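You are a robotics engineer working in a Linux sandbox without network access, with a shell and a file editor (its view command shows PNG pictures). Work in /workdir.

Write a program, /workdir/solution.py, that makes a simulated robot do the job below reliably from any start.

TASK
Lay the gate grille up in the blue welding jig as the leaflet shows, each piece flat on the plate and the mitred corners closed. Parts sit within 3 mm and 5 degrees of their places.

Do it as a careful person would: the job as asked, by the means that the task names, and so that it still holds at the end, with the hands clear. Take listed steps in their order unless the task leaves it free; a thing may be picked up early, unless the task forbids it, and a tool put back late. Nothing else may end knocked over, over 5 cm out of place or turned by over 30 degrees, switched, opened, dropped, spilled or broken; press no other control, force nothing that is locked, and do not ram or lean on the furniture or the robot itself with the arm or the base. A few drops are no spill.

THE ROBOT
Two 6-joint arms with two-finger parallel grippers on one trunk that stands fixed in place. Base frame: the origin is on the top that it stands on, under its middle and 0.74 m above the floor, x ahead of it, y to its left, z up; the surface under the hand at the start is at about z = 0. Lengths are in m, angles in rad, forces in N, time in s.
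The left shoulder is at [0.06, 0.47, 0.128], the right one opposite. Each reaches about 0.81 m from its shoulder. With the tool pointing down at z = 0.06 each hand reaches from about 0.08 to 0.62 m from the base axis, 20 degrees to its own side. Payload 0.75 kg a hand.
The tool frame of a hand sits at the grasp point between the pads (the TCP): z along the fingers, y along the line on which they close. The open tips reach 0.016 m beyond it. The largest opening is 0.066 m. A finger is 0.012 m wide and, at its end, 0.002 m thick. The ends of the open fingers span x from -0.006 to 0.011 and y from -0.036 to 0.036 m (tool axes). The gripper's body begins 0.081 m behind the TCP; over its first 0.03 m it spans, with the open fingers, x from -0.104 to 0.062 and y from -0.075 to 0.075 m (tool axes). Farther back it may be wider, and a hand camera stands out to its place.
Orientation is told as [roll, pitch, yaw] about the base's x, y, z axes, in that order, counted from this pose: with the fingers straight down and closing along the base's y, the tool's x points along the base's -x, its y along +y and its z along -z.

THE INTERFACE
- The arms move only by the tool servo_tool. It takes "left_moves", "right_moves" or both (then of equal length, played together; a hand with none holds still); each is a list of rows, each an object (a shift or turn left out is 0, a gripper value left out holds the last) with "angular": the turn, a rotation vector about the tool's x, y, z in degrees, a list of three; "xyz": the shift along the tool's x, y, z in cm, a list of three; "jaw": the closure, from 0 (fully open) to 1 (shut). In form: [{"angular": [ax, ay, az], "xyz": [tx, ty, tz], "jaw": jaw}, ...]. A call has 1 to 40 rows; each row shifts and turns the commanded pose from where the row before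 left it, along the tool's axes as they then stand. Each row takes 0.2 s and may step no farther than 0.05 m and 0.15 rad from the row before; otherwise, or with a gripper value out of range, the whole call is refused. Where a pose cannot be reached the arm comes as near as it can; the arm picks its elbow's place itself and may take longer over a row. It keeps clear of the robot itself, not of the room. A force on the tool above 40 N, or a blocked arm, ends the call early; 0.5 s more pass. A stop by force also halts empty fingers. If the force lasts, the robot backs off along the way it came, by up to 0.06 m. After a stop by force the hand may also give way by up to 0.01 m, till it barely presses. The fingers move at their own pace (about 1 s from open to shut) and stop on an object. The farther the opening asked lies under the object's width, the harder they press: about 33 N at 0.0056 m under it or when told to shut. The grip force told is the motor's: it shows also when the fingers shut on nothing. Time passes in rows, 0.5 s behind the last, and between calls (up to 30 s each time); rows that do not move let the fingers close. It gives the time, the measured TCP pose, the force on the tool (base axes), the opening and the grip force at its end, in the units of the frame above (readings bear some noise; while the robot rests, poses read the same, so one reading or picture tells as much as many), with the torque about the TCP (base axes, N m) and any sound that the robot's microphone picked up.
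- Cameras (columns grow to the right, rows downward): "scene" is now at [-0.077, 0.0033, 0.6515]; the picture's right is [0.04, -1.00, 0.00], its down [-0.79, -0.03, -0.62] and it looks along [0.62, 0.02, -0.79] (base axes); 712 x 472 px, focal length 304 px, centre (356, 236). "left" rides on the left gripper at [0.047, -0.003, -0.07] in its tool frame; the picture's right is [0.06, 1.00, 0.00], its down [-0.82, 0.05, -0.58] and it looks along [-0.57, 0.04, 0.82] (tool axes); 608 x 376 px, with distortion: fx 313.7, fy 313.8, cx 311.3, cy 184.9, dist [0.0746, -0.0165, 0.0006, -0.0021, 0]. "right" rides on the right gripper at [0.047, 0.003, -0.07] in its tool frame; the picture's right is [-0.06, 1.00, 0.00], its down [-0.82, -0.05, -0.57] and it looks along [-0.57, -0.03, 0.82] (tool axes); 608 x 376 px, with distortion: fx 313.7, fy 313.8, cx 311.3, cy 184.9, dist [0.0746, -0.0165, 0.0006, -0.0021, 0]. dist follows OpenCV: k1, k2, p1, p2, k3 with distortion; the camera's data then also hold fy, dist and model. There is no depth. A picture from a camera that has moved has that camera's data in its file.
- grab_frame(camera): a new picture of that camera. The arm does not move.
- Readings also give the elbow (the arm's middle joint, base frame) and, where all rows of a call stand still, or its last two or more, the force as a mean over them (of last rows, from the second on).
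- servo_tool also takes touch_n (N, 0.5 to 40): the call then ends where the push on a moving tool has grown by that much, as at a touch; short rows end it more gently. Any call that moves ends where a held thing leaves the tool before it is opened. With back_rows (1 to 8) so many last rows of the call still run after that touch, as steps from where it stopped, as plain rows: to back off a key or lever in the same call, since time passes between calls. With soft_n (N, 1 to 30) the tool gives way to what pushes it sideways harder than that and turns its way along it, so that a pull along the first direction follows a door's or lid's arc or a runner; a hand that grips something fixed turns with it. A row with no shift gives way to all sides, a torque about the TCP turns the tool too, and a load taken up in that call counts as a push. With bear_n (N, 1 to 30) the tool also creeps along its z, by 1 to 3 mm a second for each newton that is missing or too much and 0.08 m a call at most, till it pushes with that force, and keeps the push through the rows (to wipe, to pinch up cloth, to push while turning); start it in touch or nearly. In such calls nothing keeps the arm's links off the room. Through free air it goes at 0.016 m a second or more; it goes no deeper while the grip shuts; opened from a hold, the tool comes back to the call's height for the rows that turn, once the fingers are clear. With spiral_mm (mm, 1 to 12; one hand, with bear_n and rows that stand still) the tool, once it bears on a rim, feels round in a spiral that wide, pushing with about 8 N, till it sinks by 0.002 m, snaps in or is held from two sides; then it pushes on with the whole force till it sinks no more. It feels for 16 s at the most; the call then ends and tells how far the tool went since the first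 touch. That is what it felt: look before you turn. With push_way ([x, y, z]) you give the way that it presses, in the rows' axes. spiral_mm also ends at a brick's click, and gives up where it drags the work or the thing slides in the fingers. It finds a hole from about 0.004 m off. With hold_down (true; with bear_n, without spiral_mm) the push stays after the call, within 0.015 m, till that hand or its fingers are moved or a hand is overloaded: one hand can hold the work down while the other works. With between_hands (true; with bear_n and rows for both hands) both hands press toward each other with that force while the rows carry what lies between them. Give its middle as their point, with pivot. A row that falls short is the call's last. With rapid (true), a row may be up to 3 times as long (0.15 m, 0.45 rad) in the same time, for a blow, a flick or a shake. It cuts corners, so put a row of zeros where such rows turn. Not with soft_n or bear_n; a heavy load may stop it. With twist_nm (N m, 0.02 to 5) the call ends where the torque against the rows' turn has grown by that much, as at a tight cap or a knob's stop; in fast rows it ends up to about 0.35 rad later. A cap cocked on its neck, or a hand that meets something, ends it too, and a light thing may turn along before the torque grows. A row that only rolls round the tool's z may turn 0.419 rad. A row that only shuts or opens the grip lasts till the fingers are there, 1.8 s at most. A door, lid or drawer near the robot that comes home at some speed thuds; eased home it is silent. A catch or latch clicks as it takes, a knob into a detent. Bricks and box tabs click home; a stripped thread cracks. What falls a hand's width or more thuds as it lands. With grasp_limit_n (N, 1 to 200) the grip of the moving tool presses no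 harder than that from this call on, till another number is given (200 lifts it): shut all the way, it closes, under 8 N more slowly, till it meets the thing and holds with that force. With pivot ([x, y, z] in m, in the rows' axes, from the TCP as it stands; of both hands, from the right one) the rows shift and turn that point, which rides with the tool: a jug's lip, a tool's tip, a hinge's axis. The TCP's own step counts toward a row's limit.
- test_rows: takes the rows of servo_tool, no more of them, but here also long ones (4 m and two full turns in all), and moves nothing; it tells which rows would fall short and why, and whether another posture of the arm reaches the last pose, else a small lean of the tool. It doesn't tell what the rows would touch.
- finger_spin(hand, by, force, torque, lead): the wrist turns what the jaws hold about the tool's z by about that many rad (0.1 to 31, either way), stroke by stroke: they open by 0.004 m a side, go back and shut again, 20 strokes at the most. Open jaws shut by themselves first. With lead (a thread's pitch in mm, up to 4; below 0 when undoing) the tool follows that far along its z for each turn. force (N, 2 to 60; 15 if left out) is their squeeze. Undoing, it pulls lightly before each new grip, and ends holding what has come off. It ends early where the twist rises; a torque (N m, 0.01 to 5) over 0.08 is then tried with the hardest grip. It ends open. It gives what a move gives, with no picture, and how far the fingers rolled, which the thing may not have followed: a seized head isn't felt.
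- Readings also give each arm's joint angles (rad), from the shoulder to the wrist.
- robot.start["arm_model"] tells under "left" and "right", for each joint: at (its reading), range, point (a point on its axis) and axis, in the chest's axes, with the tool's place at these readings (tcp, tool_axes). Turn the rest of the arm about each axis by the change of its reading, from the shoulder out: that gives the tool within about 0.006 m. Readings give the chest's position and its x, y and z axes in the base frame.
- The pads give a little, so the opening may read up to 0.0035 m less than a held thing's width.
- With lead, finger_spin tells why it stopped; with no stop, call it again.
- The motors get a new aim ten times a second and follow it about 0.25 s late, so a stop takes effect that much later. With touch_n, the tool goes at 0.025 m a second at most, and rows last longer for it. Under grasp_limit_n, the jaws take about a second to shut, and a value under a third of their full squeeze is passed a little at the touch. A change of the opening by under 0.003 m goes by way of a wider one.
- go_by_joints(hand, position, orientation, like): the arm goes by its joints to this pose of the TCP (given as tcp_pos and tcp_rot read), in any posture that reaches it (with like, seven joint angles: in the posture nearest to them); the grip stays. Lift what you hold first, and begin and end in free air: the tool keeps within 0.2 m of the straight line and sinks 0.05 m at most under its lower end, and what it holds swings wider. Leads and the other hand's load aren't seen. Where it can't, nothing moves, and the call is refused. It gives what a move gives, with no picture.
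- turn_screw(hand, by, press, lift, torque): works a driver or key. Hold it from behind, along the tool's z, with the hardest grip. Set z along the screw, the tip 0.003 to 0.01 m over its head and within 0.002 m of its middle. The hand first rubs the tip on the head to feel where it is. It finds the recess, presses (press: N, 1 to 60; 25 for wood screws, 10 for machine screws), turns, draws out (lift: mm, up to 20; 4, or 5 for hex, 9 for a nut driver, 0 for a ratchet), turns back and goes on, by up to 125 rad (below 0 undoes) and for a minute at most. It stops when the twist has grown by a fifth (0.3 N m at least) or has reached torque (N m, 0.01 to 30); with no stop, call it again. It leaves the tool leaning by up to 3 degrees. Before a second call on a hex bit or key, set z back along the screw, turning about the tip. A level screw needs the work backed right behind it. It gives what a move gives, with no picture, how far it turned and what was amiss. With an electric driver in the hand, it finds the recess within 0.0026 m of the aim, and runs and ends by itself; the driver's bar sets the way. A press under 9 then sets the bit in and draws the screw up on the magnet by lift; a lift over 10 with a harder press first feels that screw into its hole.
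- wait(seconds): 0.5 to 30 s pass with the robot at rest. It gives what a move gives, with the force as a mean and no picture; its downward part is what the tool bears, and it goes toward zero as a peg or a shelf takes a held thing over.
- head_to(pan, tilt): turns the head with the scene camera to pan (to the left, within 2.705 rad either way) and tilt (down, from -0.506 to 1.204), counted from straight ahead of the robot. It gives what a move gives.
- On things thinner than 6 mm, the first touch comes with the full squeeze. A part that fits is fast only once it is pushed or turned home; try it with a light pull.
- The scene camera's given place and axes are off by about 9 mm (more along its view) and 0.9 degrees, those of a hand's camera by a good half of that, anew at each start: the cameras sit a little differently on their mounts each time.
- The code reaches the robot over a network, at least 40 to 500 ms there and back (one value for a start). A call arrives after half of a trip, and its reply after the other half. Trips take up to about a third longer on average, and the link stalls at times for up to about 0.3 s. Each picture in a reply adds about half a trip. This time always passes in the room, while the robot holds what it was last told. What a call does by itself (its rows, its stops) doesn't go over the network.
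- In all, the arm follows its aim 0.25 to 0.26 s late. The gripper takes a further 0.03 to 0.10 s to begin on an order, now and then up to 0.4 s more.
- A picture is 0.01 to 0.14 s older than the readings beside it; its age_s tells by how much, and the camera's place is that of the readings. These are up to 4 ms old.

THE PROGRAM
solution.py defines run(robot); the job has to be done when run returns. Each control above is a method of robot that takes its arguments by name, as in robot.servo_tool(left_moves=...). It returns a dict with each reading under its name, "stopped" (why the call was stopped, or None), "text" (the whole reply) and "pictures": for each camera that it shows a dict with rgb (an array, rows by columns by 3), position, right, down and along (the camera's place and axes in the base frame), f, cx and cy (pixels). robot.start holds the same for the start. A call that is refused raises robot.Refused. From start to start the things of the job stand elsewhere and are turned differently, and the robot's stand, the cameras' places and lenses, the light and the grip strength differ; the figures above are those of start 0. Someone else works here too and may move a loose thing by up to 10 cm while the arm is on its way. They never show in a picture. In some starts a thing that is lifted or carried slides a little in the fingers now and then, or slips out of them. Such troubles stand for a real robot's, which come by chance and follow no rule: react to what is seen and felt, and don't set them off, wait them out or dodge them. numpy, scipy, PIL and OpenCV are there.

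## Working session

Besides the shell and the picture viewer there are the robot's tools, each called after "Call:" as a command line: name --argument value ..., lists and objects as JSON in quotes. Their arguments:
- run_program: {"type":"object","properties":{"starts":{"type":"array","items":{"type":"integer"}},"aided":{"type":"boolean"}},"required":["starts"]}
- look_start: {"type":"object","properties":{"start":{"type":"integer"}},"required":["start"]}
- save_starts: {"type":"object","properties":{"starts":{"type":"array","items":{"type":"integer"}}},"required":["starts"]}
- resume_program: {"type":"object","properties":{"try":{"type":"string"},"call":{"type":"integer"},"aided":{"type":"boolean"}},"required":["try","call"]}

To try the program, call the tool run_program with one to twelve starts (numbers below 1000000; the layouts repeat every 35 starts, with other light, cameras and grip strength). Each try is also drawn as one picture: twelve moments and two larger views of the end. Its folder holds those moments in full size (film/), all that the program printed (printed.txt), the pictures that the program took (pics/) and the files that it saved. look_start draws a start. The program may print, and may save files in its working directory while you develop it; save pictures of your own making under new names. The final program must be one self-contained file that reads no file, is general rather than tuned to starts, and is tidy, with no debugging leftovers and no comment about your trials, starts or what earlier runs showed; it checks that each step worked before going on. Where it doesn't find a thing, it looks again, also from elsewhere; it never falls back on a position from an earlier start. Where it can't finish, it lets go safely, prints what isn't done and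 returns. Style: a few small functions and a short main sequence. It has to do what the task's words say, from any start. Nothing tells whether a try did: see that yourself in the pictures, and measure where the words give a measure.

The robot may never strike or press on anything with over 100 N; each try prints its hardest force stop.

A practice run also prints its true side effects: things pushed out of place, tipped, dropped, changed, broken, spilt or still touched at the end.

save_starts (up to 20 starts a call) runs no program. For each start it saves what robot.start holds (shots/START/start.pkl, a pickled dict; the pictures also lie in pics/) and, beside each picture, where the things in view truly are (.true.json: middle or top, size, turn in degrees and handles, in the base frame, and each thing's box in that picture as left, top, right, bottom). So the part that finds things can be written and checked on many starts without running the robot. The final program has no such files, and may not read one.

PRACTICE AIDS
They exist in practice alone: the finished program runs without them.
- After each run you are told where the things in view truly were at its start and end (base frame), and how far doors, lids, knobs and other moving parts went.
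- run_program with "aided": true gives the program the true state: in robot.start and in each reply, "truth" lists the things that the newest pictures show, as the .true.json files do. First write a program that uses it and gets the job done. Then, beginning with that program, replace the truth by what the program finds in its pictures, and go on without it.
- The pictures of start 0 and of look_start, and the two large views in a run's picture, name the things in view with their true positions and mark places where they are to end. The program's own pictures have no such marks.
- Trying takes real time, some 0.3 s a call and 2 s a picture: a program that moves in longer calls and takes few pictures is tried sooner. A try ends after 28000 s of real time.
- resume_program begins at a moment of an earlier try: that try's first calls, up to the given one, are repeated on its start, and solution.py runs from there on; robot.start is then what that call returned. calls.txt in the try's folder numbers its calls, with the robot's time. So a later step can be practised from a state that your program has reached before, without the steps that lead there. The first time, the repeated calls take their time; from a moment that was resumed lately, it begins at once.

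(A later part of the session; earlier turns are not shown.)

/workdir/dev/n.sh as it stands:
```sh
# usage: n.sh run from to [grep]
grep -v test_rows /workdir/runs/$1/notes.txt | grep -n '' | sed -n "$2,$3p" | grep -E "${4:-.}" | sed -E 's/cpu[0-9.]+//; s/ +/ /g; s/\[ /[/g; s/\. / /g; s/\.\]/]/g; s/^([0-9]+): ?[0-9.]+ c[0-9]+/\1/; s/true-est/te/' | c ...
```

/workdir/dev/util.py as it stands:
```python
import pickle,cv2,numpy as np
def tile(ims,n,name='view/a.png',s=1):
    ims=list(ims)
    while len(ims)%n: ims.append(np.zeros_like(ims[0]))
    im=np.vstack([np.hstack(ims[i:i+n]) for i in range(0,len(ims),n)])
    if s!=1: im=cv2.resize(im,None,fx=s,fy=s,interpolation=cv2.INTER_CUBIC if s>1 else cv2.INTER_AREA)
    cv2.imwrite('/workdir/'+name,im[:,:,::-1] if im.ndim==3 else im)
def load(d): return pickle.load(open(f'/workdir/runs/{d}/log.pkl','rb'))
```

Call:
run_program --starts '[421,428,441,442,443,444,445,446,449,450,452,453]'

```text
start 421: the program ran to its end; ended at 1961 s after 1068 calls; force stops 0; side effects: none; picture: runs/023_start421/film.png
truly, at the start (base frame, m): blue welding jig middle [0.335, 0.11, 0.012], turned -90.0 degrees; grille ring middle [0.24, -0.116, 0.025], turned 163.0 degrees; grille ring middle [0.238, -0.214, 0.025], turned -4.0 degrees; grille ring middle [0.165, 0.035, 0.01], turned 72.0 degrees; grille ring middle [0.352, -0.337, 0.018], turned -98.0 degrees; grille diamond middle [0.168, -0.111, 0.01], turned -161.0 degrees; grille diamond middle [0.276, -0.358, 0.01], turned 2.0 degrees; grille bar middle [0.4, -0.216, 0.023], turned 168.0 degrees; grille bar middle [0.471, -0.324, 0.008], turned 29.0 degrees; long mitred tube middle [0.217, 0.414, 0.023], turned -112.0 degrees; long mitred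 tube middle [0.306, 0.414, 0.025], turned -91.0 degrees; short mitred tube middle [0.51, 0.417, 0.017], turned -6.0 degrees; short mitred tube middle [0.497, 0.367, 0.018], turned -2.0 degrees; ring board middle [0.335, -0.185, 0.008], turned -90.0 degrees; leaflet middle [0.55, 0.11, 0.133], turned -90.0 degrees; tube board middle [0.333, 0.414, 0.008], turned -91.0 degrees
truly, at the end (base frame, m): blue welding jig middle [0.335, 0.11, 0.012], turned -90.0 degrees; grille ring middle [0.307, 0.039, 0.022], turned -110.0 degrees; grille ring middle [0.363, 0.181, 0.022], turned 55.0 degrees; grille ring middle [0.307, 0.181, 0.022], turned 104.0 degrees; grille ring middle [0.362, 0.039, 0.022], turned -68.0 degrees; grille diamond middle [0.308, 0.109, 0.022], turned -135.0 degrees; grille diamond middle [0.362, 0.11, 0.022], turned -135.0 degrees; grille bar middle [0.334, 0.145, 0.02], turned 0.0 degrees; grille bar middle [0.334, 0.074, 0.02], turned 180.0 degrees; long mitred tube middle [0.401, 0.11, 0.022], turned 90.0 degrees; long mitred tube middle [0.269, 0.11, 0.022], turned -90.0 degrees; short mitred tube middle [0.334, 0.218, 0.022], turned 180.0 degrees; short mitred tube middle [0.335, 0.0, 0.022], turned 1.0 degrees; tube board middle [0.333, 0.414, 0.008], turned -91.0 degrees
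Trying again: there is no way to carry the diamond.

start 428: the program ran to its end; ended at 1804 s after 943 calls; force stops 0; side effects: none; picture: runs/023_start428/film.png
truly, at the start (base frame, m): blue welding jig middle [0.285, -0.04, 0.012], turned -90.0 degrees; grille ring middle [0.111, -0.2, 0.01], turned -4.0 degrees; grille ring middle [0.249, -0.34, 0.025], turned -26.0 degrees; grille ring middle [0.252, -0.509, 0.01], turned -28.0 degrees; grille ring middle [0.455, -0.402, 0.01], turned 88.0 degrees; grille diamond middle [0.448, -0.32, 0.01], turned 16.0 degrees; grille diamond middle [0.124, -0.358, 0.01], turned 46.0 degrees; grille bar middle [0.346, -0.366, 0.023], turned -76.0 degrees; grille bar middle [0.335, -0.503, 0.017], turned 108.0 degrees; long mitred tube middle [0.124, 0.287, 0.018], turned 127.0 degrees; long mitred tube middle [0.258, 0.255, 0.025], turned -90.0 degrees; short mitred tube middle [0.312, 0.255, 0.025], turned -90.0 degrees; short mitred tube middle [0.411, 0.27, 0.01], turned -93.0 degrees; leaflet middle [0.5, -0.04, 0.133], turned -90.0 degrees; ring board middle [0.285, -0.335, 0.008], turned -90.0 degrees; tube board middle [0.285, 0.255, 0.008], turned -90.0 degrees
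truly, at the end (base frame, m): blue welding jig middle [0.285, -0.04, 0.012], turned -90.0 degrees; grille ring middle [0.258, -0.111, 0.022], turned -19.0 degrees; grille ring middle [0.312, 0.031, 0.022], turned 125.0 degrees; grille ring middle [0.313, -0.111, 0.022], turned 36.0 degrees; grille ring middle [0.258, 0.031, 0.022], turned 148.0 degrees; grille diamond middle [0.258, -0.041, 0.022], turned 135.0 degrees; grille diamond middle [0.312, -0.04, 0.022], turned 45.0 degrees; grille bar middle [0.285, -0.076, 0.02], turned 180.0 degrees; grille bar middle [0.285, -0.004, 0.02], turned -180.0 degrees; long mitred tube middle [0.351, -0.04, 0.022], turned 90.0 degrees; long mitred tube middle [0.219, -0.04, 0.022], turned -90.0 degrees; short mitred tube middle [0.285, 0.068, 0.022], turned 180.0 degrees; short mitred tube middle [0.286, -0.148, 0.022], turned 0.0 degrees

start 441: the program ran to its end; ended at 1640 s after 899 calls; force stops 0; side effects: none; picture: runs/023_start441/film.png
truly, at the start (base frame, m): blue welding jig middle [0.335, 0.11, 0.012], turned -90.0 degrees; grille ring middle [0.193, -0.294, 0.01], turned -138.0 degrees; grille ring middle [0.32, -0.223, 0.025], turned -161.0 degrees; grille ring middle [0.499, -0.215, 0.01], turned 110.0 degrees; grille ring middle [0.176, -0.187, 0.01], turned -134.0 degrees; grille diamond middle [0.484, -0.328, 0.01], turned -106.0 degrees; grille diamond middle [0.351, -0.338, 0.017], turned -73.0 degrees; grille bar middle [0.186, -0.083, 0.008], turned -53.0 degrees; grille bar middle [0.339, -0.078, 0.023], turned 147.0 degrees; long mitred tube middle [0.254, 0.405, 0.025], turned -90.0 degrees; long mitred tube middle [0.192, 0.369, 0.01], turned 80.0 degrees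; short mitred tube middle [0.362, 0.405, 0.025], turned -90.0 degrees; short mitred tube middle [0.47, 0.451, 0.02], turned -143.0 degrees; ring board middle [0.335, -0.185, 0.008], turned -90.0 degrees; leaflet middle [0.55, 0.11, 0.133], turned -90.0 degrees; tube board middle [0.335, 0.405, 0.008], turned -90.0 degrees
truly, at the end (base frame, m): blue welding jig middle [0.335, 0.11, 0.012], turned -90.0 degrees; grille ring middle [0.308, 0.039, 0.022], turned -18.0 degrees; grille ring middle [0.363, 0.181, 0.022], turned -101.0 degrees; grille ring middle [0.308, 0.181, 0.022], turned -158.0 degrees; grille ring middle [0.362, 0.039, 0.022], turned -179.0 degrees; grille diamond middle [0.308, 0.11, 0.022], turned -45.0 degrees; grille diamond middle [0.362, 0.11, 0.022], turned 135.0 degrees; grille bar middle [0.335, 0.074, 0.02], turned 0.0 degrees; grille bar middle [0.335, 0.146, 0.02], turned 0.0 degrees; long mitred tube middle [0.269, 0.111, 0.022], turned -90.0 degrees; long mitred tube middle [0.401, 0.109, 0.022], turned 90.0 degrees; short mitred tube middle [0.336, 0.218, 0.022], turned -180.0 degrees; short mitred tube middle [0.335, 0.001, 0.022], turned 0.0 degrees; tube board middle [0.335, 0.405, 0.008], turned -90.0 degrees

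start 442: the program ran to its end; ended at 1402 s after 710 calls; force stops 0; side effects: none; picture: runs/023_start442/film.png
truly, at the start (base frame, m): blue welding jig middle [0.335, 0.01, 0.012], turned -90.0 degrees; grille ring middle [0.212, -0.193, 0.02], turned 64.0 degrees; grille ring middle [0.265, -0.285, 0.025], turned -90.0 degrees; grille ring middle [0.33, -0.181, 0.025], turned -138.0 degrees; grille ring middle [0.18, -0.371, 0.01], turned 21.0 degrees; grille diamond middle [0.268, -0.439, 0.018], turned -120.0 degrees; grille diamond middle [0.336, -0.342, 0.025], turned -157.0 degrees; grille bar middle [0.519, -0.288, 0.008], turned -118.0 degrees; grille bar middle [0.439, -0.436, 0.008], turned 38.0 degrees; long mitred tube middle [0.219, 0.225, 0.024], turned 8.0 degrees; long mitred tube middle [0.188, 0.053, 0.01], turned -104.0 degrees; short mitred tube middle [0.46, 0.379, 0.01], turned -83.0 degrees; short mitred tube middle [0.356, 0.393, 0.025], turned 38.0 degrees; tube board middle [0.335, 0.305, 0.008], turned -90.0 degrees; leaflet middle [0.55, 0.01, 0.133], turned -90.0 degrees; ring board middle [0.335, -0.285, 0.008], turned -90.0 degrees
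truly, at the end (base frame, m): blue welding jig middle [0.335, 0.01, 0.012], turned -90.0 degrees; grille ring middle [0.307, -0.061, 0.022], turned 40.0 degrees; grille ring middle [0.362, 0.082, 0.022], turned 72.0 degrees; grille ring middle [0.308, 0.082, 0.022], turned -117.0 degrees; grille ring middle [0.363, -0.061, 0.022], turned 25.0 degrees; grille diamond middle [0.308, 0.01, 0.022], turned -45.0 degrees; grille diamond middle [0.362, 0.01, 0.022], turned 135.0 degrees; grille bar middle [0.335, 0.046, 0.02], turned -179.0 degrees; grille bar middle [0.335, -0.026, 0.02], turned 0.0 degrees; long mitred tube middle [0.269, 0.01, 0.022], turned -90.0 degrees; long mitred tube middle [0.4, 0.011, 0.022], turned 90.0 degrees; short mitred tube middle [0.334, 0.12, 0.022], turned -180.0 degrees; short mitred tube middle [0.336, -0.099, 0.022], turned 0.0 degrees
Trying again: right arm: stopped in row 6 (right hand): the held thing left the tool.

start 443: the program ran to its end; ended at 2004 s after 1219 calls; force stops 0; side effects: none; picture: runs/023_start443/film.png
truly, at the start (base frame, m): blue welding jig middle [0.335, 0.11, 0.012], turned -90.0 degrees; grille ring middle [0.172, 0.114, 0.01], turned 132.0 degrees; grille ring middle [0.184, -0.087, 0.01], turned 104.0 degrees; grille ring middle [0.18, -0.218, 0.01], turned -164.0 degrees; grille ring middle [0.313, -0.19, 0.025], turned -99.0 degrees; grille diamond middle [0.349, -0.073, 0.025], turned -169.0 degrees; grille diamond middle [0.481, -0.244, 0.01], turned -86.0 degrees; grille bar middle [0.417, -0.334, 0.019], turned -113.0 degrees; grille bar middle [0.225, -0.344, 0.008], turned -45.0 degrees; long mitred tube middle [0.254, 0.405, 0.025], turned -90.0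 degrees; long mitred tube middle [0.196, 0.331, 0.01], turned 100.0 degrees; short mitred tube middle [0.32, 0.391, 0.025], turned 68.0 degrees; short mitred tube middle [0.474, 0.47, 0.017], turned -112.0 degrees; ring board middle [0.335, -0.185, 0.008], turned -90.0 degrees; leaflet middle [0.55, 0.11, 0.133], turned -90.0 degrees; tube board middle [0.335, 0.405, 0.008], turned -90.0 degrees
truly, at the end (base frame, m): blue welding jig middle [0.335, 0.11, 0.012], turned -90.0 degrees; grille ring middle [0.307, 0.039, 0.022], turned 146.0 degrees; grille ring middle [0.362, 0.039, 0.022], turned 149.0 degrees; grille ring middle [0.308, 0.181, 0.022], turned -122.0 degrees; grille ring middle [0.363, 0.181, 0.022], turned -25.0 degrees; grille diamond middle [0.362, 0.11, 0.022], turned 135.0 degrees; grille diamond middle [0.308, 0.11, 0.022], turned -44.0 degrees; grille bar middle [0.335, 0.145, 0.02], turned 180.0 degrees; grille bar middle [0.335, 0.074, 0.02], turned -180.0 degrees; long mitred tube middle [0.269, 0.11, 0.022], turned -90.0 degrees; long mitred tube middle [0.401, 0.109, 0.022], turned 90.0 degrees; short mitred tube middle [0.336, 0.218, 0.022], turned -180.0 degrees; short mitred tube middle [0.334, 0.002, 0.022], turned 0.0 degrees; tube board middle [0.335, 0.405, 0.008], turned -90.0 degrees
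Trying again: the ring is not where it was.
Trying again: left arm: stopped in row 11 (left hand): the held thing left the tool.
Trying again: left arm: stopped in row 7 (left hand): the held thing left the tool.

start 444: the program ran to its end; ended at 1722 s after 991 calls; force stops 0; side effects: none; picture: runs/023_start444/film.png
truly, at the start (base frame, m): blue welding jig middle [0.285, 0.06, 0.012], turned -90.0 degrees; grille ring middle [0.129, -0.004, 0.01], turned -166.0 degrees; grille ring middle [0.217, -0.399, 0.01], turned 158.0 degrees; grille ring middle [0.248, -0.125, 0.025], turned 167.0 degrees; grille ring middle [0.354, -0.312, 0.025], turned -139.0 degrees; grille diamond middle [0.243, -0.304, 0.025], turned -33.0 degrees; grille diamond middle [0.133, -0.324, 0.01], turned 83.0 degrees; grille bar middle [0.108, -0.187, 0.008], turned -174.0 degrees; grille bar middle [0.459, -0.259, 0.008], turned 20.0 degrees; long mitred tube middle [0.114, 0.347, 0.02], turned -175.0 degrees; long mitred tube middle [0.258, 0.355, 0.025], turned -90.0 degrees; short mitred tube middle [0.312, 0.355, 0.025], turned -90.0 degrees; short mitred tube middle [0.427, 0.348, 0.02], turned 142.0 degrees; tube board middle [0.285, 0.355, 0.008], turned -90.0 degrees; leaflet middle [0.5, 0.06, 0.133], turned -90.0 degrees; ring board middle [0.285, -0.235, 0.008], turned -90.0 degrees
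truly, at the end (base frame, m): blue welding jig middle [0.285, 0.06, 0.012], turned -90.0 degrees; grille ring middle [0.313, 0.131, 0.022], turned -123.0 degrees; grille ring middle [0.258, -0.011, 0.022], turned 172.0 degrees; grille ring middle [0.313, -0.011, 0.022], turned 133.0 degrees; grille ring middle [0.258, 0.131, 0.022], turned -109.0 degrees; grille diamond middle [0.312, 0.059, 0.022], turned -45.0 degrees; grille diamond middle [0.258, 0.059, 0.022], turned -45.0 degrees; grille bar middle [0.285, 0.095, 0.02], turned 0.0 degrees; grille bar middle [0.284, 0.024, 0.02], turned 0.0 degrees; long mitred tube middle [0.351, 0.059, 0.022], turned 90.0 degrees; long mitred tube middle [0.219, 0.061, 0.022], turned -90.0 degrees; short mitred tube middle [0.286, 0.168, 0.022], turned -180.0 degrees; short mitred tube middle [0.284, -0.048, 0.022], turned 0.0 degrees
Trying again: right arm: stopped in row 6 (right hand): the held thing left the tool.

start 445: the program ran to its end; ended at 1279 s after 663 calls; force stops 0; side effects: none; picture: runs/023_start445/film.png
truly, at the start (base frame, m): blue welding jig middle [0.335, 0.01, 0.012], turned -90.0 degrees; grille ring middle [0.158, 0.031, 0.01], turned 148.0 degrees; grille ring middle [0.214, -0.296, 0.02], turned 131.0 degrees; grille ring middle [0.391, -0.196, 0.025], turned 170.0 degrees; grille ring middle [0.269, -0.182, 0.025], turned 73.0 degrees; grille diamond middle [0.348, -0.462, 0.01], turned 93.0 degrees; grille diamond middle [0.206, -0.431, 0.01], turned 111.0 degrees; grille bar middle [0.49, -0.345, 0.008], turned -110.0 degrees; grille bar middle [0.335, -0.392, 0.023], turned -17.0 degrees; long mitred tube middle [0.146, 0.264, 0.01], turned -127.0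 degrees; long mitred tube middle [0.304, 0.362, 0.025], turned -79.0 degrees; short mitred tube middle [0.49, 0.325, 0.01], turned -83.0 degrees; short mitred tube middle [0.379, 0.335, 0.025], turned -93.0 degrees; leaflet middle [0.55, 0.01, 0.133], turned -90.0 degrees; ring board middle [0.335, -0.285, 0.008], turned -90.0 degrees; tube board middle [0.321, 0.303, 0.008], turned -90.0 degrees
truly, at the end (base frame, m): blue welding jig middle [0.335, 0.01, 0.012], turned -90.0 degrees; grille ring middle [0.307, 0.082, 0.022], turned 169.0 degrees; grille ring middle [0.307, -0.061, 0.022], turned 101.0 degrees; grille ring middle [0.363, -0.061, 0.022], turned 143.0 degrees; grille ring middle [0.363, 0.081, 0.022], turned 42.0 degrees; grille diamond middle [0.362, 0.01, 0.022], turned 135.0 degrees; grille diamond middle [0.308, 0.01, 0.022], turned 135.0 degrees; grille bar middle [0.335, -0.026, 0.02], turned 180.0 degrees; grille bar middle [0.335, 0.046, 0.02], turned -180.0 degrees; long mitred tube middle [0.269, 0.011, 0.022], turned -90.0 degrees; long mitred tube middle [0.4, 0.01, 0.022], turned 90.0 degrees; short mitred tube middle [0.335, 0.119, 0.022], turned -180.0 degrees; short mitred tube middle [0.334, -0.098, 0.022], turned 0.0 degrees

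start 446: the program ran to its end; ended at 1753 s after 947 calls; force stops 0; side effects: none; picture: runs/023_start446/film.png
truly, at the start (base frame, m): blue welding jig middle [0.335, 0.01, 0.012], turned -90.0 degrees; grille ring middle [0.191, -0.105, 0.01], turned 76.0 degrees; grille ring middle [0.311, -0.351, 0.025], turned -165.0 degrees; grille ring middle [0.161, -0.015, 0.01], turned -114.0 degrees; grille ring middle [0.23, -0.414, 0.019], turned 67.0 degrees; grille diamond middle [0.288, -0.197, 0.025], turned 65.0 degrees; grille diamond middle [0.187, -0.267, 0.01], turned 31.0 degrees; grille bar middle [0.456, -0.346, 0.02], turned 22.0 degrees; grille bar middle [0.345, -0.466, 0.008], turned -129.0 degrees; long mitred tube middle [0.186, 0.325, 0.01], turned 96.0 degrees; long mitred tube middle [0.408, 0.418, 0.025], turned 2.0 degrees; short mitred tube middle [0.314, 0.31, 0.025], turned -107.0 degrees; short mitred tube middle [0.413, 0.259, 0.025], turned 104.0 degrees; leaflet middle [0.55, 0.01, 0.133], turned -90.0 degrees; tube board middle [0.33, 0.315, 0.008], turned -88.0 degrees; ring board middle [0.335, -0.285, 0.008], turned -90.0 degrees
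truly, at the end (base frame, m): blue welding jig middle [0.335, 0.01, 0.012], turned -90.0 degrees; grille ring middle [0.363, -0.061, 0.022], turned 67.0 degrees; grille ring middle [0.362, 0.081, 0.022], turned -149.0 degrees; grille ring middle [0.307, -0.061, 0.022], turned -124.0 degrees; grille ring middle [0.308, 0.082, 0.022], turned -53.0 degrees; grille diamond middle [0.362, 0.01, 0.022], turned -45.0 degrees; grille diamond middle [0.308, 0.009, 0.022], turned 45.0 degrees; grille bar middle [0.335, 0.046, 0.02], turned 0.0 degrees; grille bar middle [0.335, -0.026, 0.02], turned -180.0 degrees; long mitred tube middle [0.401, 0.01, 0.022], turned -90.0 degrees; long mitred tube middle [0.27, 0.01, 0.022], turned -90.0 degrees; short mitred tube middle [0.335, 0.119, 0.022], turned -180.0 degrees; short mitred tube middle [0.336, -0.098, 0.022], turned 0.0 degrees
Trying again: left arm: stopped in row 13 (left hand): the held thing left the tool.
Trying again: right arm: stopped in row 1 (right hand): the held thing left the tool.

start 449: the program ran to its end; ended at 1977 s after 1085 calls; force stops 0; side effects: none; picture: runs/023_start449/film.png
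truly, at the start (base frame, m): blue welding jig middle [0.335, 0.01, 0.012], turned -90.0 degrees; grille ring middle [0.159, -0.244, 0.01], turned 29.0 degrees; grille ring middle [0.28, -0.316, 0.025], turned 104.0 degrees; grille ring middle [0.438, -0.4, 0.021], turned -13.0 degrees; grille ring middle [0.318, -0.185, 0.025], turned 46.0 degrees; grille diamond middle [0.499, -0.268, 0.01], turned -7.0 degrees; grille diamond middle [0.434, -0.315, 0.025], turned -6.0 degrees; grille bar middle [0.42, -0.215, 0.023], turned -90.0 degrees; grille bar middle [0.26, -0.459, 0.016], turned 96.0 degrees; long mitred tube middle [0.249, 0.277, 0.025], turned 82.0 degrees; long mitred tube middle [0.186, 0.057, 0.01], turned -92.0 degrees; short mitred tube middle [0.475, 0.326, 0.01], turned -72.0 degrees; short mitred tube middle [0.179, 0.366, 0.01], turned 73.0 degrees; ring board middle [0.335, -0.285, 0.008], turned -90.0 degrees; leaflet middle [0.55, 0.01, 0.133], turned -90.0 degrees; tube board middle [0.335, 0.305, 0.008], turned -90.0 degrees
truly, at the end (base frame, m): blue welding jig middle [0.335, 0.01, 0.012], turned -90.0 degrees; grille ring middle [0.307, -0.061, 0.022], turned 29.0 degrees; grille ring middle [0.362, 0.081, 0.022], turned -89.0 degrees; grille ring middle [0.307, 0.081, 0.022], turned 42.0 degrees; grille ring middle [0.363, -0.061, 0.022], turned 49.0 degrees; grille diamond middle [0.362, 0.01, 0.022], turned -45.0 degrees; grille diamond middle [0.308, 0.009, 0.022], turned 45.0 degrees; grille bar middle [0.335, 0.046, 0.02], turned 180.0 degrees; grille bar middle [0.335, -0.026, 0.02], turned 180.0 degrees; long mitred tube middle [0.269, 0.01, 0.022], turned -90.0 degrees; long mitred tube middle [0.401, 0.01, 0.022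], turned 90.0 degrees; short mitred tube middle [0.336, -0.098, 0.022], turned 0.0 degrees; short mitred tube middle [0.335, 0.118, 0.022], turned -180.0 degrees

start 450: the program ran to its end; ended at 1673 s after 969 calls; force stops 0; side effects: none; picture: runs/023_start450/film.png
truly, at the start (base frame, m): blue welding jig middle [0.335, -0.09, 0.012], turned -90.0 degrees; grille ring middle [0.237, -0.302, 0.025], turned 163.0 degrees; grille ring middle [0.217, -0.555, 0.01], turned 138.0 degrees; grille ring middle [0.495, -0.427, 0.01], turned 102.0 degrees; grille ring middle [0.169, -0.155, 0.01], turned 59.0 degrees; grille diamond middle [0.31, -0.414, 0.025], turned -125.0 degrees; grille diamond middle [0.162, -0.27, 0.01], turned 119.0 degrees; grille bar middle [0.203, -0.421, 0.008], turned -99.0 degrees; grille bar middle [0.385, -0.563, 0.008], turned 44.0 degrees; long mitred tube middle [0.254, 0.205, 0.025], turned -90.0 degrees; long mitred tube middle [0.308, 0.205, 0.025], turned -90.0 degrees; short mitred tube middle [0.173, 0.102, 0.01], turned -126.0 degrees; short mitred tube middle [0.428, 0.294, 0.025], turned 52.0 degrees; tube board middle [0.335, 0.205, 0.008], turned -90.0 degrees; leaflet middle [0.55, -0.09, 0.133], turned -90.0 degrees; ring board middle [0.335, -0.385, 0.008], turned -90.0 degrees
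truly, at the end (base frame, m): blue welding jig middle [0.335, -0.09, 0.012], turned -90.0 degrees; grille ring middle [0.308, -0.019, 0.022], turned 163.0 degrees; grille ring middle [0.308, -0.161, 0.022], turned -147.0 degrees; grille ring middle [0.363, -0.019, 0.022], turned 161.0 degrees; grille ring middle [0.363, -0.161, 0.022], turned 29.0 degrees; grille diamond middle [0.362, -0.09, 0.022], turned -135.0 degrees; grille diamond middle [0.308, -0.09, 0.022], turned 135.0 degrees; grille bar middle [0.335, -0.126, 0.02], turned -180.0 degrees; grille bar middle [0.335, -0.054, 0.02], turned 0.0 degrees; long mitred tube middle [0.27, -0.089, 0.022], turned -90.0 degrees; long mitred tube middle [0.401, -0.091, 0.022], turned 90.0 degrees; short mitred tube middle [0.337, 0.018, 0.022], turned -180.0 degrees; short mitred tube middle [0.335, -0.198, 0.022], turned -1.0 degrees; ring board middle [0.336, -0.385, 0.008], turned -90.0 degrees

start 452: the program ran to its end; ended at 2537 s after 1518 calls; force stops 0; side effects: none; picture: runs/023_start452/film.png
truly, at the start (base frame, m): blue welding jig middle [0.286, -0.034, 0.012], turned 1.0 degrees; grille ring middle [0.323, -0.394, 0.025], turned -165.0 degrees; grille ring middle [0.204, -0.348, 0.018], turned -121.0 degrees; grille ring middle [0.35, -0.2, 0.025], turned -90.0 degrees; grille ring middle [0.277, -0.208, 0.025], turned 177.0 degrees; grille diamond middle [0.228, -0.425, 0.017], turned 51.0 degrees; grille diamond middle [0.403, -0.405, 0.025], turned -21.0 degrees; grille bar middle [0.349, -0.307, 0.023], turned 29.0 degrees; grille bar middle [0.514, -0.344, 0.008], turned 52.0 degrees; long mitred tube middle [0.241, 0.316, 0.025], turned -90.0 degrees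; long mitred tube middle [0.307, 0.23, 0.025], turned -87.0 degrees; short mitred tube middle [0.175, 0.335, 0.01], turned -86.0 degrees; short mitred tube middle [0.461, 0.372, 0.02], turned 148.0 degrees; ring board middle [0.335, -0.285, 0.008], turned -90.0 degrees; leaflet middle [0.55, 0.01, 0.133], turned -90.0 degrees; tube board middle [0.322, 0.316, 0.008], turned -90.0 degrees
truly, at the end (base frame, m): blue welding jig middle [0.286, -0.034, 0.012], turned 1.0 degrees; grille ring middle [0.356, -0.005, 0.022], turned -117.0 degrees; grille ring middle [0.215, -0.008, 0.022], turned -119.0 degrees; grille ring middle [0.358, -0.06, 0.022], turned -72.0 degrees; grille ring middle [0.215, -0.062, 0.022], turned -168.0 degrees; grille diamond middle [0.286, -0.061, 0.022], turned 46.0 degrees; grille diamond middle [0.286, -0.007, 0.022], turned 46.0 degrees; grille bar middle [0.322, -0.032, 0.02], turned 92.0 degrees; grille bar middle [0.251, -0.034, 0.02], turned -89.0 degrees; long mitred tube middle [0.285, 0.032, 0.022], turned -179.0 degrees; long mitred tube middle [0.286, -0.1, 0.022], turned 1.0 degrees; short mitred tube middle [0.177, -0.036, 0.022], turned -90.0 degrees; short mitred tube middle [0.395, -0.033, 0.022], turned 92.0 degrees
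Trying again: the long tube does not go into its place.
Trying again: the long tube is not where it was.
Trying again: the long tube is not where it was.
Trying again: the long tube is not where it was.
Trying again: the long tube is not where it was.
Trying again: the long tube is not where it was.

start 453: the program ran to its end; ended at 1657 s after 872 calls; force stops 0; side effects: none; picture: runs/023_start453/film.png
truly, at the start (base frame, m): blue welding jig middle [0.335, 0.11, 0.012], turned -90.0 degrees; grille ring middle [0.228, -0.093, 0.025], turned 67.0 degrees; grille ring middle [0.495, -0.176, 0.01], turned -168.0 degrees; grille ring middle [0.309, -0.27, 0.025], turned -84.0 degrees; grille ring middle [0.167, -0.259, 0.01], turned -92.0 degrees; grille diamond middle [0.367, -0.366, 0.01], turned -108.0 degrees; grille diamond middle [0.203, -0.329, 0.01], turned 131.0 degrees; grille bar middle [0.185, 0.007, 0.008], turned -58.0 degrees; grille bar middle [0.278, -0.153, 0.023], turned 5.0 degrees; long mitred tube middle [0.254, 0.405, 0.025], turned -90.0 degrees; long mitred tube middle [0.177, 0.282, 0.01], turned -74.0 degrees; short mitred tube middle [0.438, 0.487, 0.025], turned -53.0 degrees; short mitred tube middle [0.31, 0.433, 0.025], turned -93.0 degrees; ring board middle [0.335, -0.185, 0.008], turned -90.0 degrees; tube board middle [0.335, 0.405, 0.008], turned -90.0 degrees; leaflet middle [0.55, 0.11, 0.133], turned -90.0 degrees
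truly, at the end (base frame, m): blue welding jig middle [0.335, 0.11, 0.012], turned -90.0 degrees; grille ring middle [0.307, 0.181, 0.022], turned 98.0 degrees; grille ring middle [0.363, 0.181, 0.022], turned 12.0 degrees; grille ring middle [0.363, 0.039, 0.022], turned -100.0 degrees; grille ring middle [0.307, 0.039, 0.022], turned 10.0 degrees; grille diamond middle [0.308, 0.11, 0.022], turned 135.0 degrees; grille diamond middle [0.362, 0.109, 0.022], turned -45.0 degrees; grille bar middle [0.335, 0.145, 0.02], turned 1.0 degrees; grille bar middle [0.335, 0.074, 0.02], turned -180.0 degrees; long mitred tube middle [0.401, 0.111, 0.022], turned 90.0 degrees; long mitred tube middle [0.269, 0.11, 0.022], turned -90.0 degrees; short mitred tube middle [0.335, 0.002, 0.022], turned 0.0 degrees; short mitred tube middle [0.334, 0.22, 0.022], turned -180.0 degrees; tube board middle [0.335, 0.405, 0.008], turned -90.0 degrees
Trying again: right arm: stopped in row 7 (right hand): the held thing left the tool.
Trying again: right arm: stopped in row 6 (right hand): the held thing left the tool.
```

View /workdir/runs/023_start446/film.png

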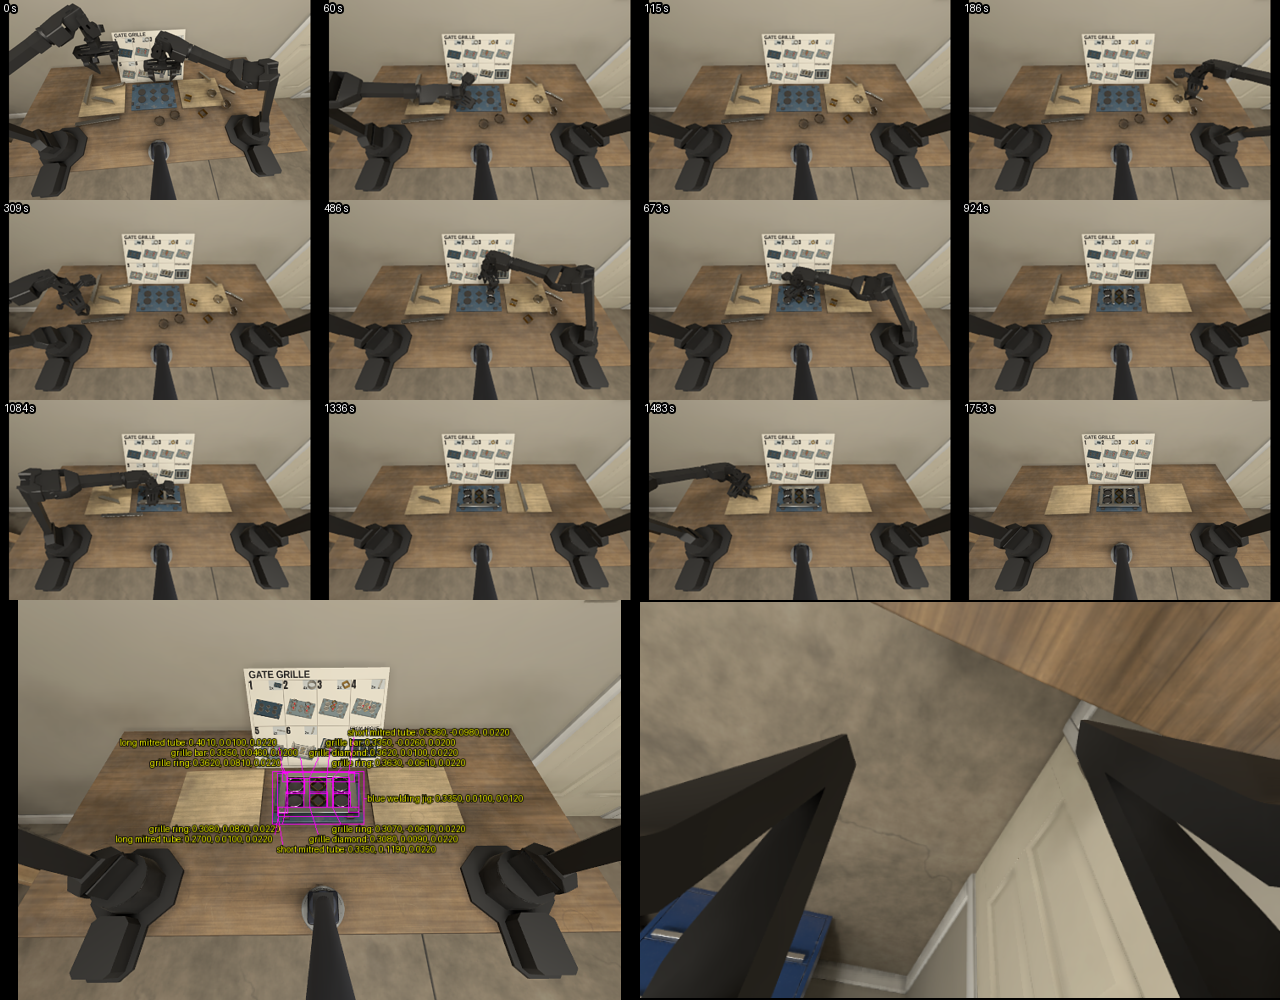

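```bash
cd /workdir; ls runs/023_start446/pics | tail -5; ls runs/023_start446/pics | wc -l; ls runs/023_start446/film; head -c 600 runs/023_start446/calls.txt; grep -n -i 'left the' runs/023_start446/calls.txt | cut -c1-200
```

```text
992_left.png
995_left.json
995_left.png
998_left.json
998_left.png
360
00_0s.png
01_60s.png
02_115s.png
03_186s.png
04_309s.png
05_486s.png
06_673s.png
07_924s.png
08_1084s.png
09_1336s.png
10_1483s.png
11_1753s.png
1 0.9 s go_by_joints
2 8.1 s servo_tool
3 9.1 s go_by_joints
4 17.7 s servo_tool
5 19.0 s head_to
6 19.2 s grab_frame
7 21.3 s grab_frame
8 22.2 s test_rows
9 31.1 s servo_tool
10 32.7 s servo_tool
11 32.9 s grab_frame
12 33.8 s test_rows
13 41.5 s servo_tool
14 41.8 s grab_frame
15 42.6 s test_rows
16 46.2 s servo_tool
17 46.4 s grab_frame
18 47.3 s test_rows
19 54.5 s servo_tool
20 54.7 s grab_frame
21 55.6 s test_rows
22 59.7 s servo_tool
23 59.9 s grab_frame
24 60.8 s grab_frame
25 70.2 s servo_tool
26 70.5 s test_rows
27 79.3 s servo_tool
28 80.2 s servo_tool
29 80.5 s grab_frame
30 81.3 
```

```bash
cd /workdir/dev; cat > last.py <<'E'
from util import *
import sys,glob,re
def pics(run): return sorted([f for f in glob.glob('/workdir/runs/%s/pics/*.png'%run) if 'scene' not in f],key=lambda f:int(re.findall(r'/(\d+)_\w+.png',f)[0]))
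if __name__=='__main__':
    n=int(sys.argv[1])
    tile([cv2.imread(f)[:,:,::-1] for r in sys.argv[2:] for f in pics(r)[-n:]],3,s=.75)
E
python3 last.py 6 023_start446 023_start452
```

```text
(no output)
```

View /workdir/view/a.png

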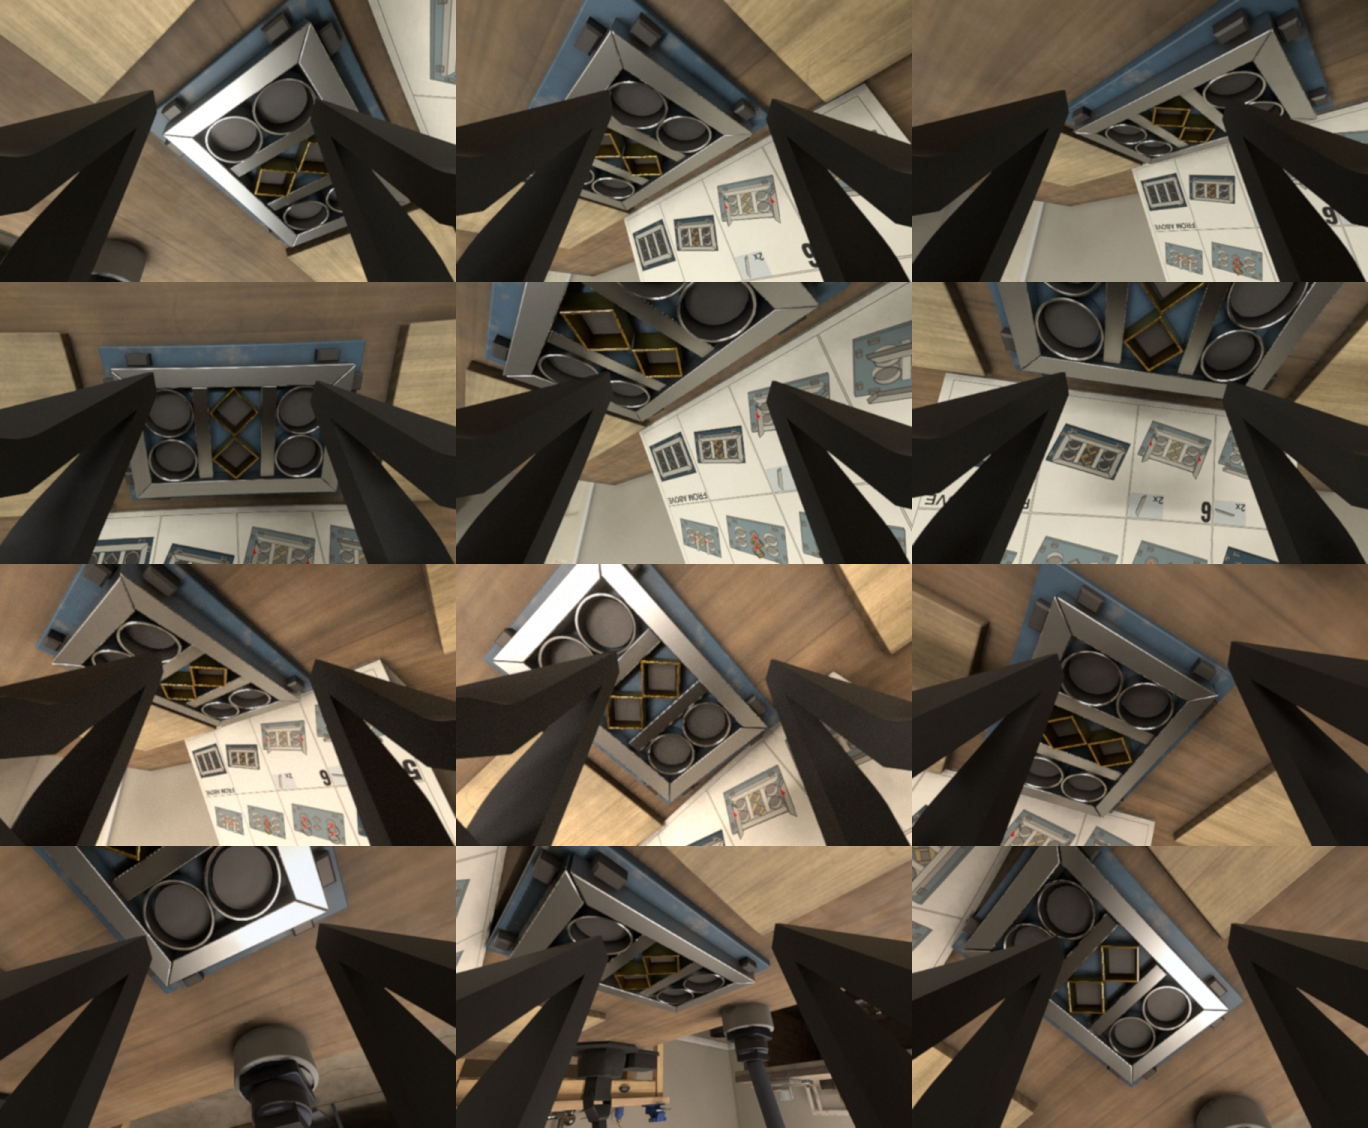

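```bash
cd /workdir; for r in $(grep -l 'not where it was' runs/0{18,19,20,21,22}*/notes.txt | cut -d/ -f2); do echo == $r; sh dev/n.sh $r 1 3000 | grep -v -E 'sight|glance|settle|press' | grep -B2 -A1 -E 'TROUBLE.*(not where)' | grep -v TROUBLE | cut -c1-135 | head -8; done
```

```text
== 018_start214
32 p46 review ring place None 0.76 jig [-147.1 160.2 9.5] y-89.9 t0.0 te [0.2 0.1 0.5] tilt 0
33 p46 PLAN ring right [175.3 -131.5 9.5] y75.0 t0.0 -> [308 -56 22] y59.9 t0.0 grasp [0 0 -3 0 -0 0] lean 0.0 
35 p47 look [-3.7 -6.2 0 ] 0.04 te [-42.3 66.1 0.5] tilt 0
--
279 p147 review short tube place None 0.72 jig [32.4 116.2 7.4] y0.0 t0.0 te [1.6 -1.2 2.6] tilt 0
280 p147 PLAN short tube right [219.4 48 7.4] y90.0 t0.0 -> [335.5 -93.5 22 ] y179.9 t0.0 grasp [0 0 1 0 -0 0] lean 0.0 
282 p148 look [0 -1.5 0.1] 0.18 te [1.6 -1.2 2.6] tilt 0
== 018_start217
213 p117 review long tube place None 0.73 jig [295.5 27.9 23.4] y0.1 t0.0 te [-0.5 -0.9 1.6] tilt 0
214 p117 PLAN long tube left [296.9 403.9 23.4] y90.8 t0.0 -> [263.5 108 22 ] y90.7 t0.0 grasp [-16 0 -3 -18 -0 179] lean 0.0 
216 p118 look [-0 -0.2 0 ] 0.09 te [-22.5 -62.9 1.6] tilt 0
== 018_start234
220 p119 review long tube place None 0.79 jig [216 102.5 24.3] y-151.3 t9.9 te [0.8 -0.6 1.8] tilt 11
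221 p119 PLAN long tube left [178.9 267.9 24.3] y-61.7 t9.9 -> [214.7 51.6 22 ] y89.5 t0.0 grasp [16 0 -3 0 11 0] lean 0.0 
223 p120 look [0.1 -0.3 0.1] 0.25 te [0.8 -0.6 1.8] tilt 11
== 019_start228
58 p55 review ring place None 0.75 jig [-433.5 -148.1 10.2] y-89.3 t0.0 te [-1.1 0.5 -0.2] tilt 0
59 p55 PLAN ring right [484.6 -432.4 10.2] y15.0 t0.0 -> [368.5 -69 22 ] y44.3 t0.0 grasp [0 0 -3 0 -0 0] lean 0.0 
61 p56 look [1.6 -6.3 0 ] 0.07 te [-15.4 -61.7 -0.2] tilt 0
== 019_start238
237 p124 review short tube place None 0.76 jig [298.2 129.5 9.6] y-6.8 t0.0 te [0.5 -0.6 0.4] tilt 0
238 p124 PLAN short tube left [190.7 406.7 9.6] y80.1 t0.0 -> [300 380 25] y146.8 t0.0 grasp [-50 0 -3 -36 -0 176] lean 0.0 
240 p125 look [-0 0.3 0 ] 0.05 te [61.9 -9.3 0.4] tilt 0
== 019_start269
214 p117 review bar place None 0.69 jig [-119.9 156.4 6.7] y0.8 t0.0 te [-0 0.6 1.3] tilt 0
215 p117 PLAN bar left [140.6 -67.1 6.7] y-89.5 t0.0 -> [297.8 87.7 20 ] y-0.3 t0.0 grasp [0 0 -1 0 -0 0] lean 0.0 
217 p118 look [0.2 -0.3 0 ] 0.20 te [0 -0.6 1.3] tilt 0
== 020_start236
371 p189 review short tube place None 0.64 jig [366.3 21.6 24.4] y91.2 t0.0 te [-1.6 -0.7 0.6] tilt 0
372 p189 PLAN short tube left [321.7 385.3 24.4] y-179.3 t0.0 -> [180 80 10] y-120.5 t0.0 grasp [0 0 -3 0 -0 180] lean 0.0 
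374 p190 look [-0.1 -0.3 0 ] 0.28 te [-1.6 -0.7 0.6] tilt 0
--
389 p199 review short tube place None 0.54 0.77 jig [58.1 161.2 7.5] y150.0 t0.0 te [-1.4 0.6 2.5] tilt 0
390 p199 PLAN short tube right [179.4 78.4 7.5] y-120.5 t0.0 -> [339.3 -90.1 22 ] y179.5 t0.0 grasp [0 0 1 0 -0 180] lean 0.0 
392 p200 look [-0.2 0.7 0.1] 0.29 te [-1.4 0.6 2.5] tilt 0
== 020_start244
209 p121 review long tube place None 0.68 jig [273.6 123 19.8] y29.0 t8.2 te [0.4 2.1 -0.5] tilt 8
210 p121 PLAN long tube left [191.9 254.9 19.8] y122.2 t8.2 -> [265.1 -15 22 ] y93.2 t0.0 grasp [16 0 -3 18 0 179] lean 0.0 
212 p122 look [0 -0.4 -0.1] 0.07 te [33.6 71.6 1.5] tilt 0
213 p124 review long tube place None 0.63 jig [268.9 183.7 20 ] y27.7 t3.3 te [7.7 16.3 -9.1] tilt 0
214 p124 PLAN long tube left [131.5 246.9 20 ] y120.9 t3.3 -> [265.1 -15 22 ] y93.2 t0.0 grasp [16 0 -3 18 0 179] lean 0.0 
216 p125 look [-0 -0.9 0 ] 0.12 te [7.7 16.3 -9.1] tilt 0
== 021_start342
224 p119 review long tube place None 0.67 jig [-19.2 -306 23.8] y-29.6 t0.0 te [1.2 -0.3 1.2] tilt 0
225 p119 PLAN long tube left [299.4 319 23.8] y145.2 t0.0 -> [246.6 -48.7 22 ] y174.8 t0.0 grasp [16 0 -3 18 0 179] lean 0.0 
227 p120 look [0 -0.8 0 ] 0.07 te [35.4 -25.2 1.2] tilt 0
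== 022_start356
220 p122 review bar place None 0.61 jig [-206.1 145.1 8.1] y-1.0 t0.0 te [0.1 -0.1 -0.1] tilt 0
221 p122 PLAN bar left [180.5 -40.8 8.1] y-90.4 t0.0 -> [323 202.6 20 ] y0.6 t0.0 grasp [0 0 -1 0 -0 0] lean 0.0 
223 p123 look [0.1 -0.6 -0 ] 0.29 te [-0.1 0.1 -0.1] tilt 0
== 022_start363
235 p130 review long tube place None 0.63 jig [126.5 173.7 9.9] y-173.5 t0.0 te [0.3 -1.4 0.1] tilt 0
236 p130 PLAN long tube left [159.7 196.7 9.9] y-82.8 t0.0 -> [399.9 73.2 22 ] y-89.3 t0.0 grasp [-16 0 -3 0 -11 0] lean 0.0 
238 p131 look [-0 -0.1 -0.1] 0.27 te [0.3 -1.4 0.1] tilt 0
```

```bash
cd /workdir; md5sum solution.py; wc solution.py; grep -n "found < 0.3" -B25 -A20 solution.py | head -120
```

```text
28936f84a9c8834f5534e231b6ae55c9  solution.py
 1578  9805 76926 solution.py
1294-
1295-def goals_for(bench, part):
1296-    """The free places of its kind, unless it has to be laid flat first."""
1297-    if on_its_side(part.pose):
1298-        return tipping_poses(bench, part)
1299-    taken = [other.place for other in bench.parts if other.piece is part.piece and other is not part]
1300-    return np.array([bench.jig @ place for i, place in enumerate(part.piece.places) if i not in taken])
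1301-
1302-
1303-# ---------------------------------------------------------------- picking up and setting down
1304-
1305-FINGERTIPS = np.array([(-0.02, 0, 0), (0.02, 0, 0)])
1306-
1307-
1308-def last_look(bench, part, move):
1309-    """From just above the part, makes sure that it is still there and measures it once more."""
1310-    piece, guess, above = part.piece, part.pose, raised(part.pose @ move.lean @ move.grasp, 0.05)
1311-    if not any(bench.travel(move.arm, above @ frame((back, 0, 0))) for back in (0.025, 0)):
1312-        raise Trouble(f"there is no way to the {piece.name}")
1313-    view = move.arm.view()
1314-    if piece.hollow:
1315-        guess = scan([view], piece, [level(*-guess[:2, 3]) @ guess], guess[:3, 3] + (0, 0, 0.01), 0.005, MM)[0][1]
1316-    spread = abs(guess[:3, :3].T) @ (0.003, 0.003, 0.0005) * (0.04 / piece.length, 1, 1)
1317-    pose, found = fit([view], piece, guess, np.r_[spread, [0.01] * 3], (3, 2) if piece.hollow else (8, 5, 3, 2),
1318-                      others=bench.pieces(part))
1319:    if found < 0.3:
1320-        raise Trouble(f"the {piece.name} is not where it was")
1321-    part.pose = pose
1322-
1323-
1324-def take_hold(bench, part, move):
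1325-    """Closes the fingers on the part; gives its pose in the hand, centred and squared by them."""
1326-    arm, pose = move.arm, part.pose @ move.lean
1327-    play, room = finger_room(bench, part, pose, move.grasp)
1328-    goal, up = pose @ move.grasp, (pose @ uprights(pose))[:3, 2]
1329-    arm.opening = part.piece.width + 2 * play
1330-    arm.line(frame(0.032 * up) @ goal)
1331-    arm.settle(frame(0.019 * up) @ goal, FINGERTIPS, max(min(play, room) / 3, MM), 0.003)
1332-    if not (arm.press(frame(0.007 * up) @ goal) and arm.settle(goal, FINGERTIPS, 0.0012, 0.0015, tries=4)):
1333-        raise Trouble(f"the fingers do not get down beside the {part.piece.name}")
1334-    arm.grip(0)
1335-    if not arm.holds(part.piece):
1336-        raise Trouble(f"the fingers did not close on the {part.piece.name}")
1337-    slide, across = between(inv(move.grasp), inv(arm.tips) @ part.pose), abs(move.grasp[:3, 1])
1338-    return inv(move.grasp) @ twist(slide * np.r_[1 - across, across])
1339-
```

```bash
cd /workdir; ls; ls src; ls -d */023* 2>/dev/null | head -20; grep -n "open(\|imwrite\|pickle\|truth" solution.py
```

```text
dev
pics
runs
shots
solution.py
src
src_v1
src_v2
src_v3
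src_v4
src_v5
src_v6
src_v7
start0
view
a_geometry.py
b_vision.py
build.sh
c_find.py
d_arm.py
e_motion.py
f_bench.py
g_plan.py
h_work.py
z_log.py
runs/023_start421
runs/023_start428
runs/023_start441
runs/023_start442
runs/023_start443
runs/023_start444
runs/023_start445
runs/023_start446
runs/023_start449
runs/023_start450
runs/023_start452
runs/023_start453
```

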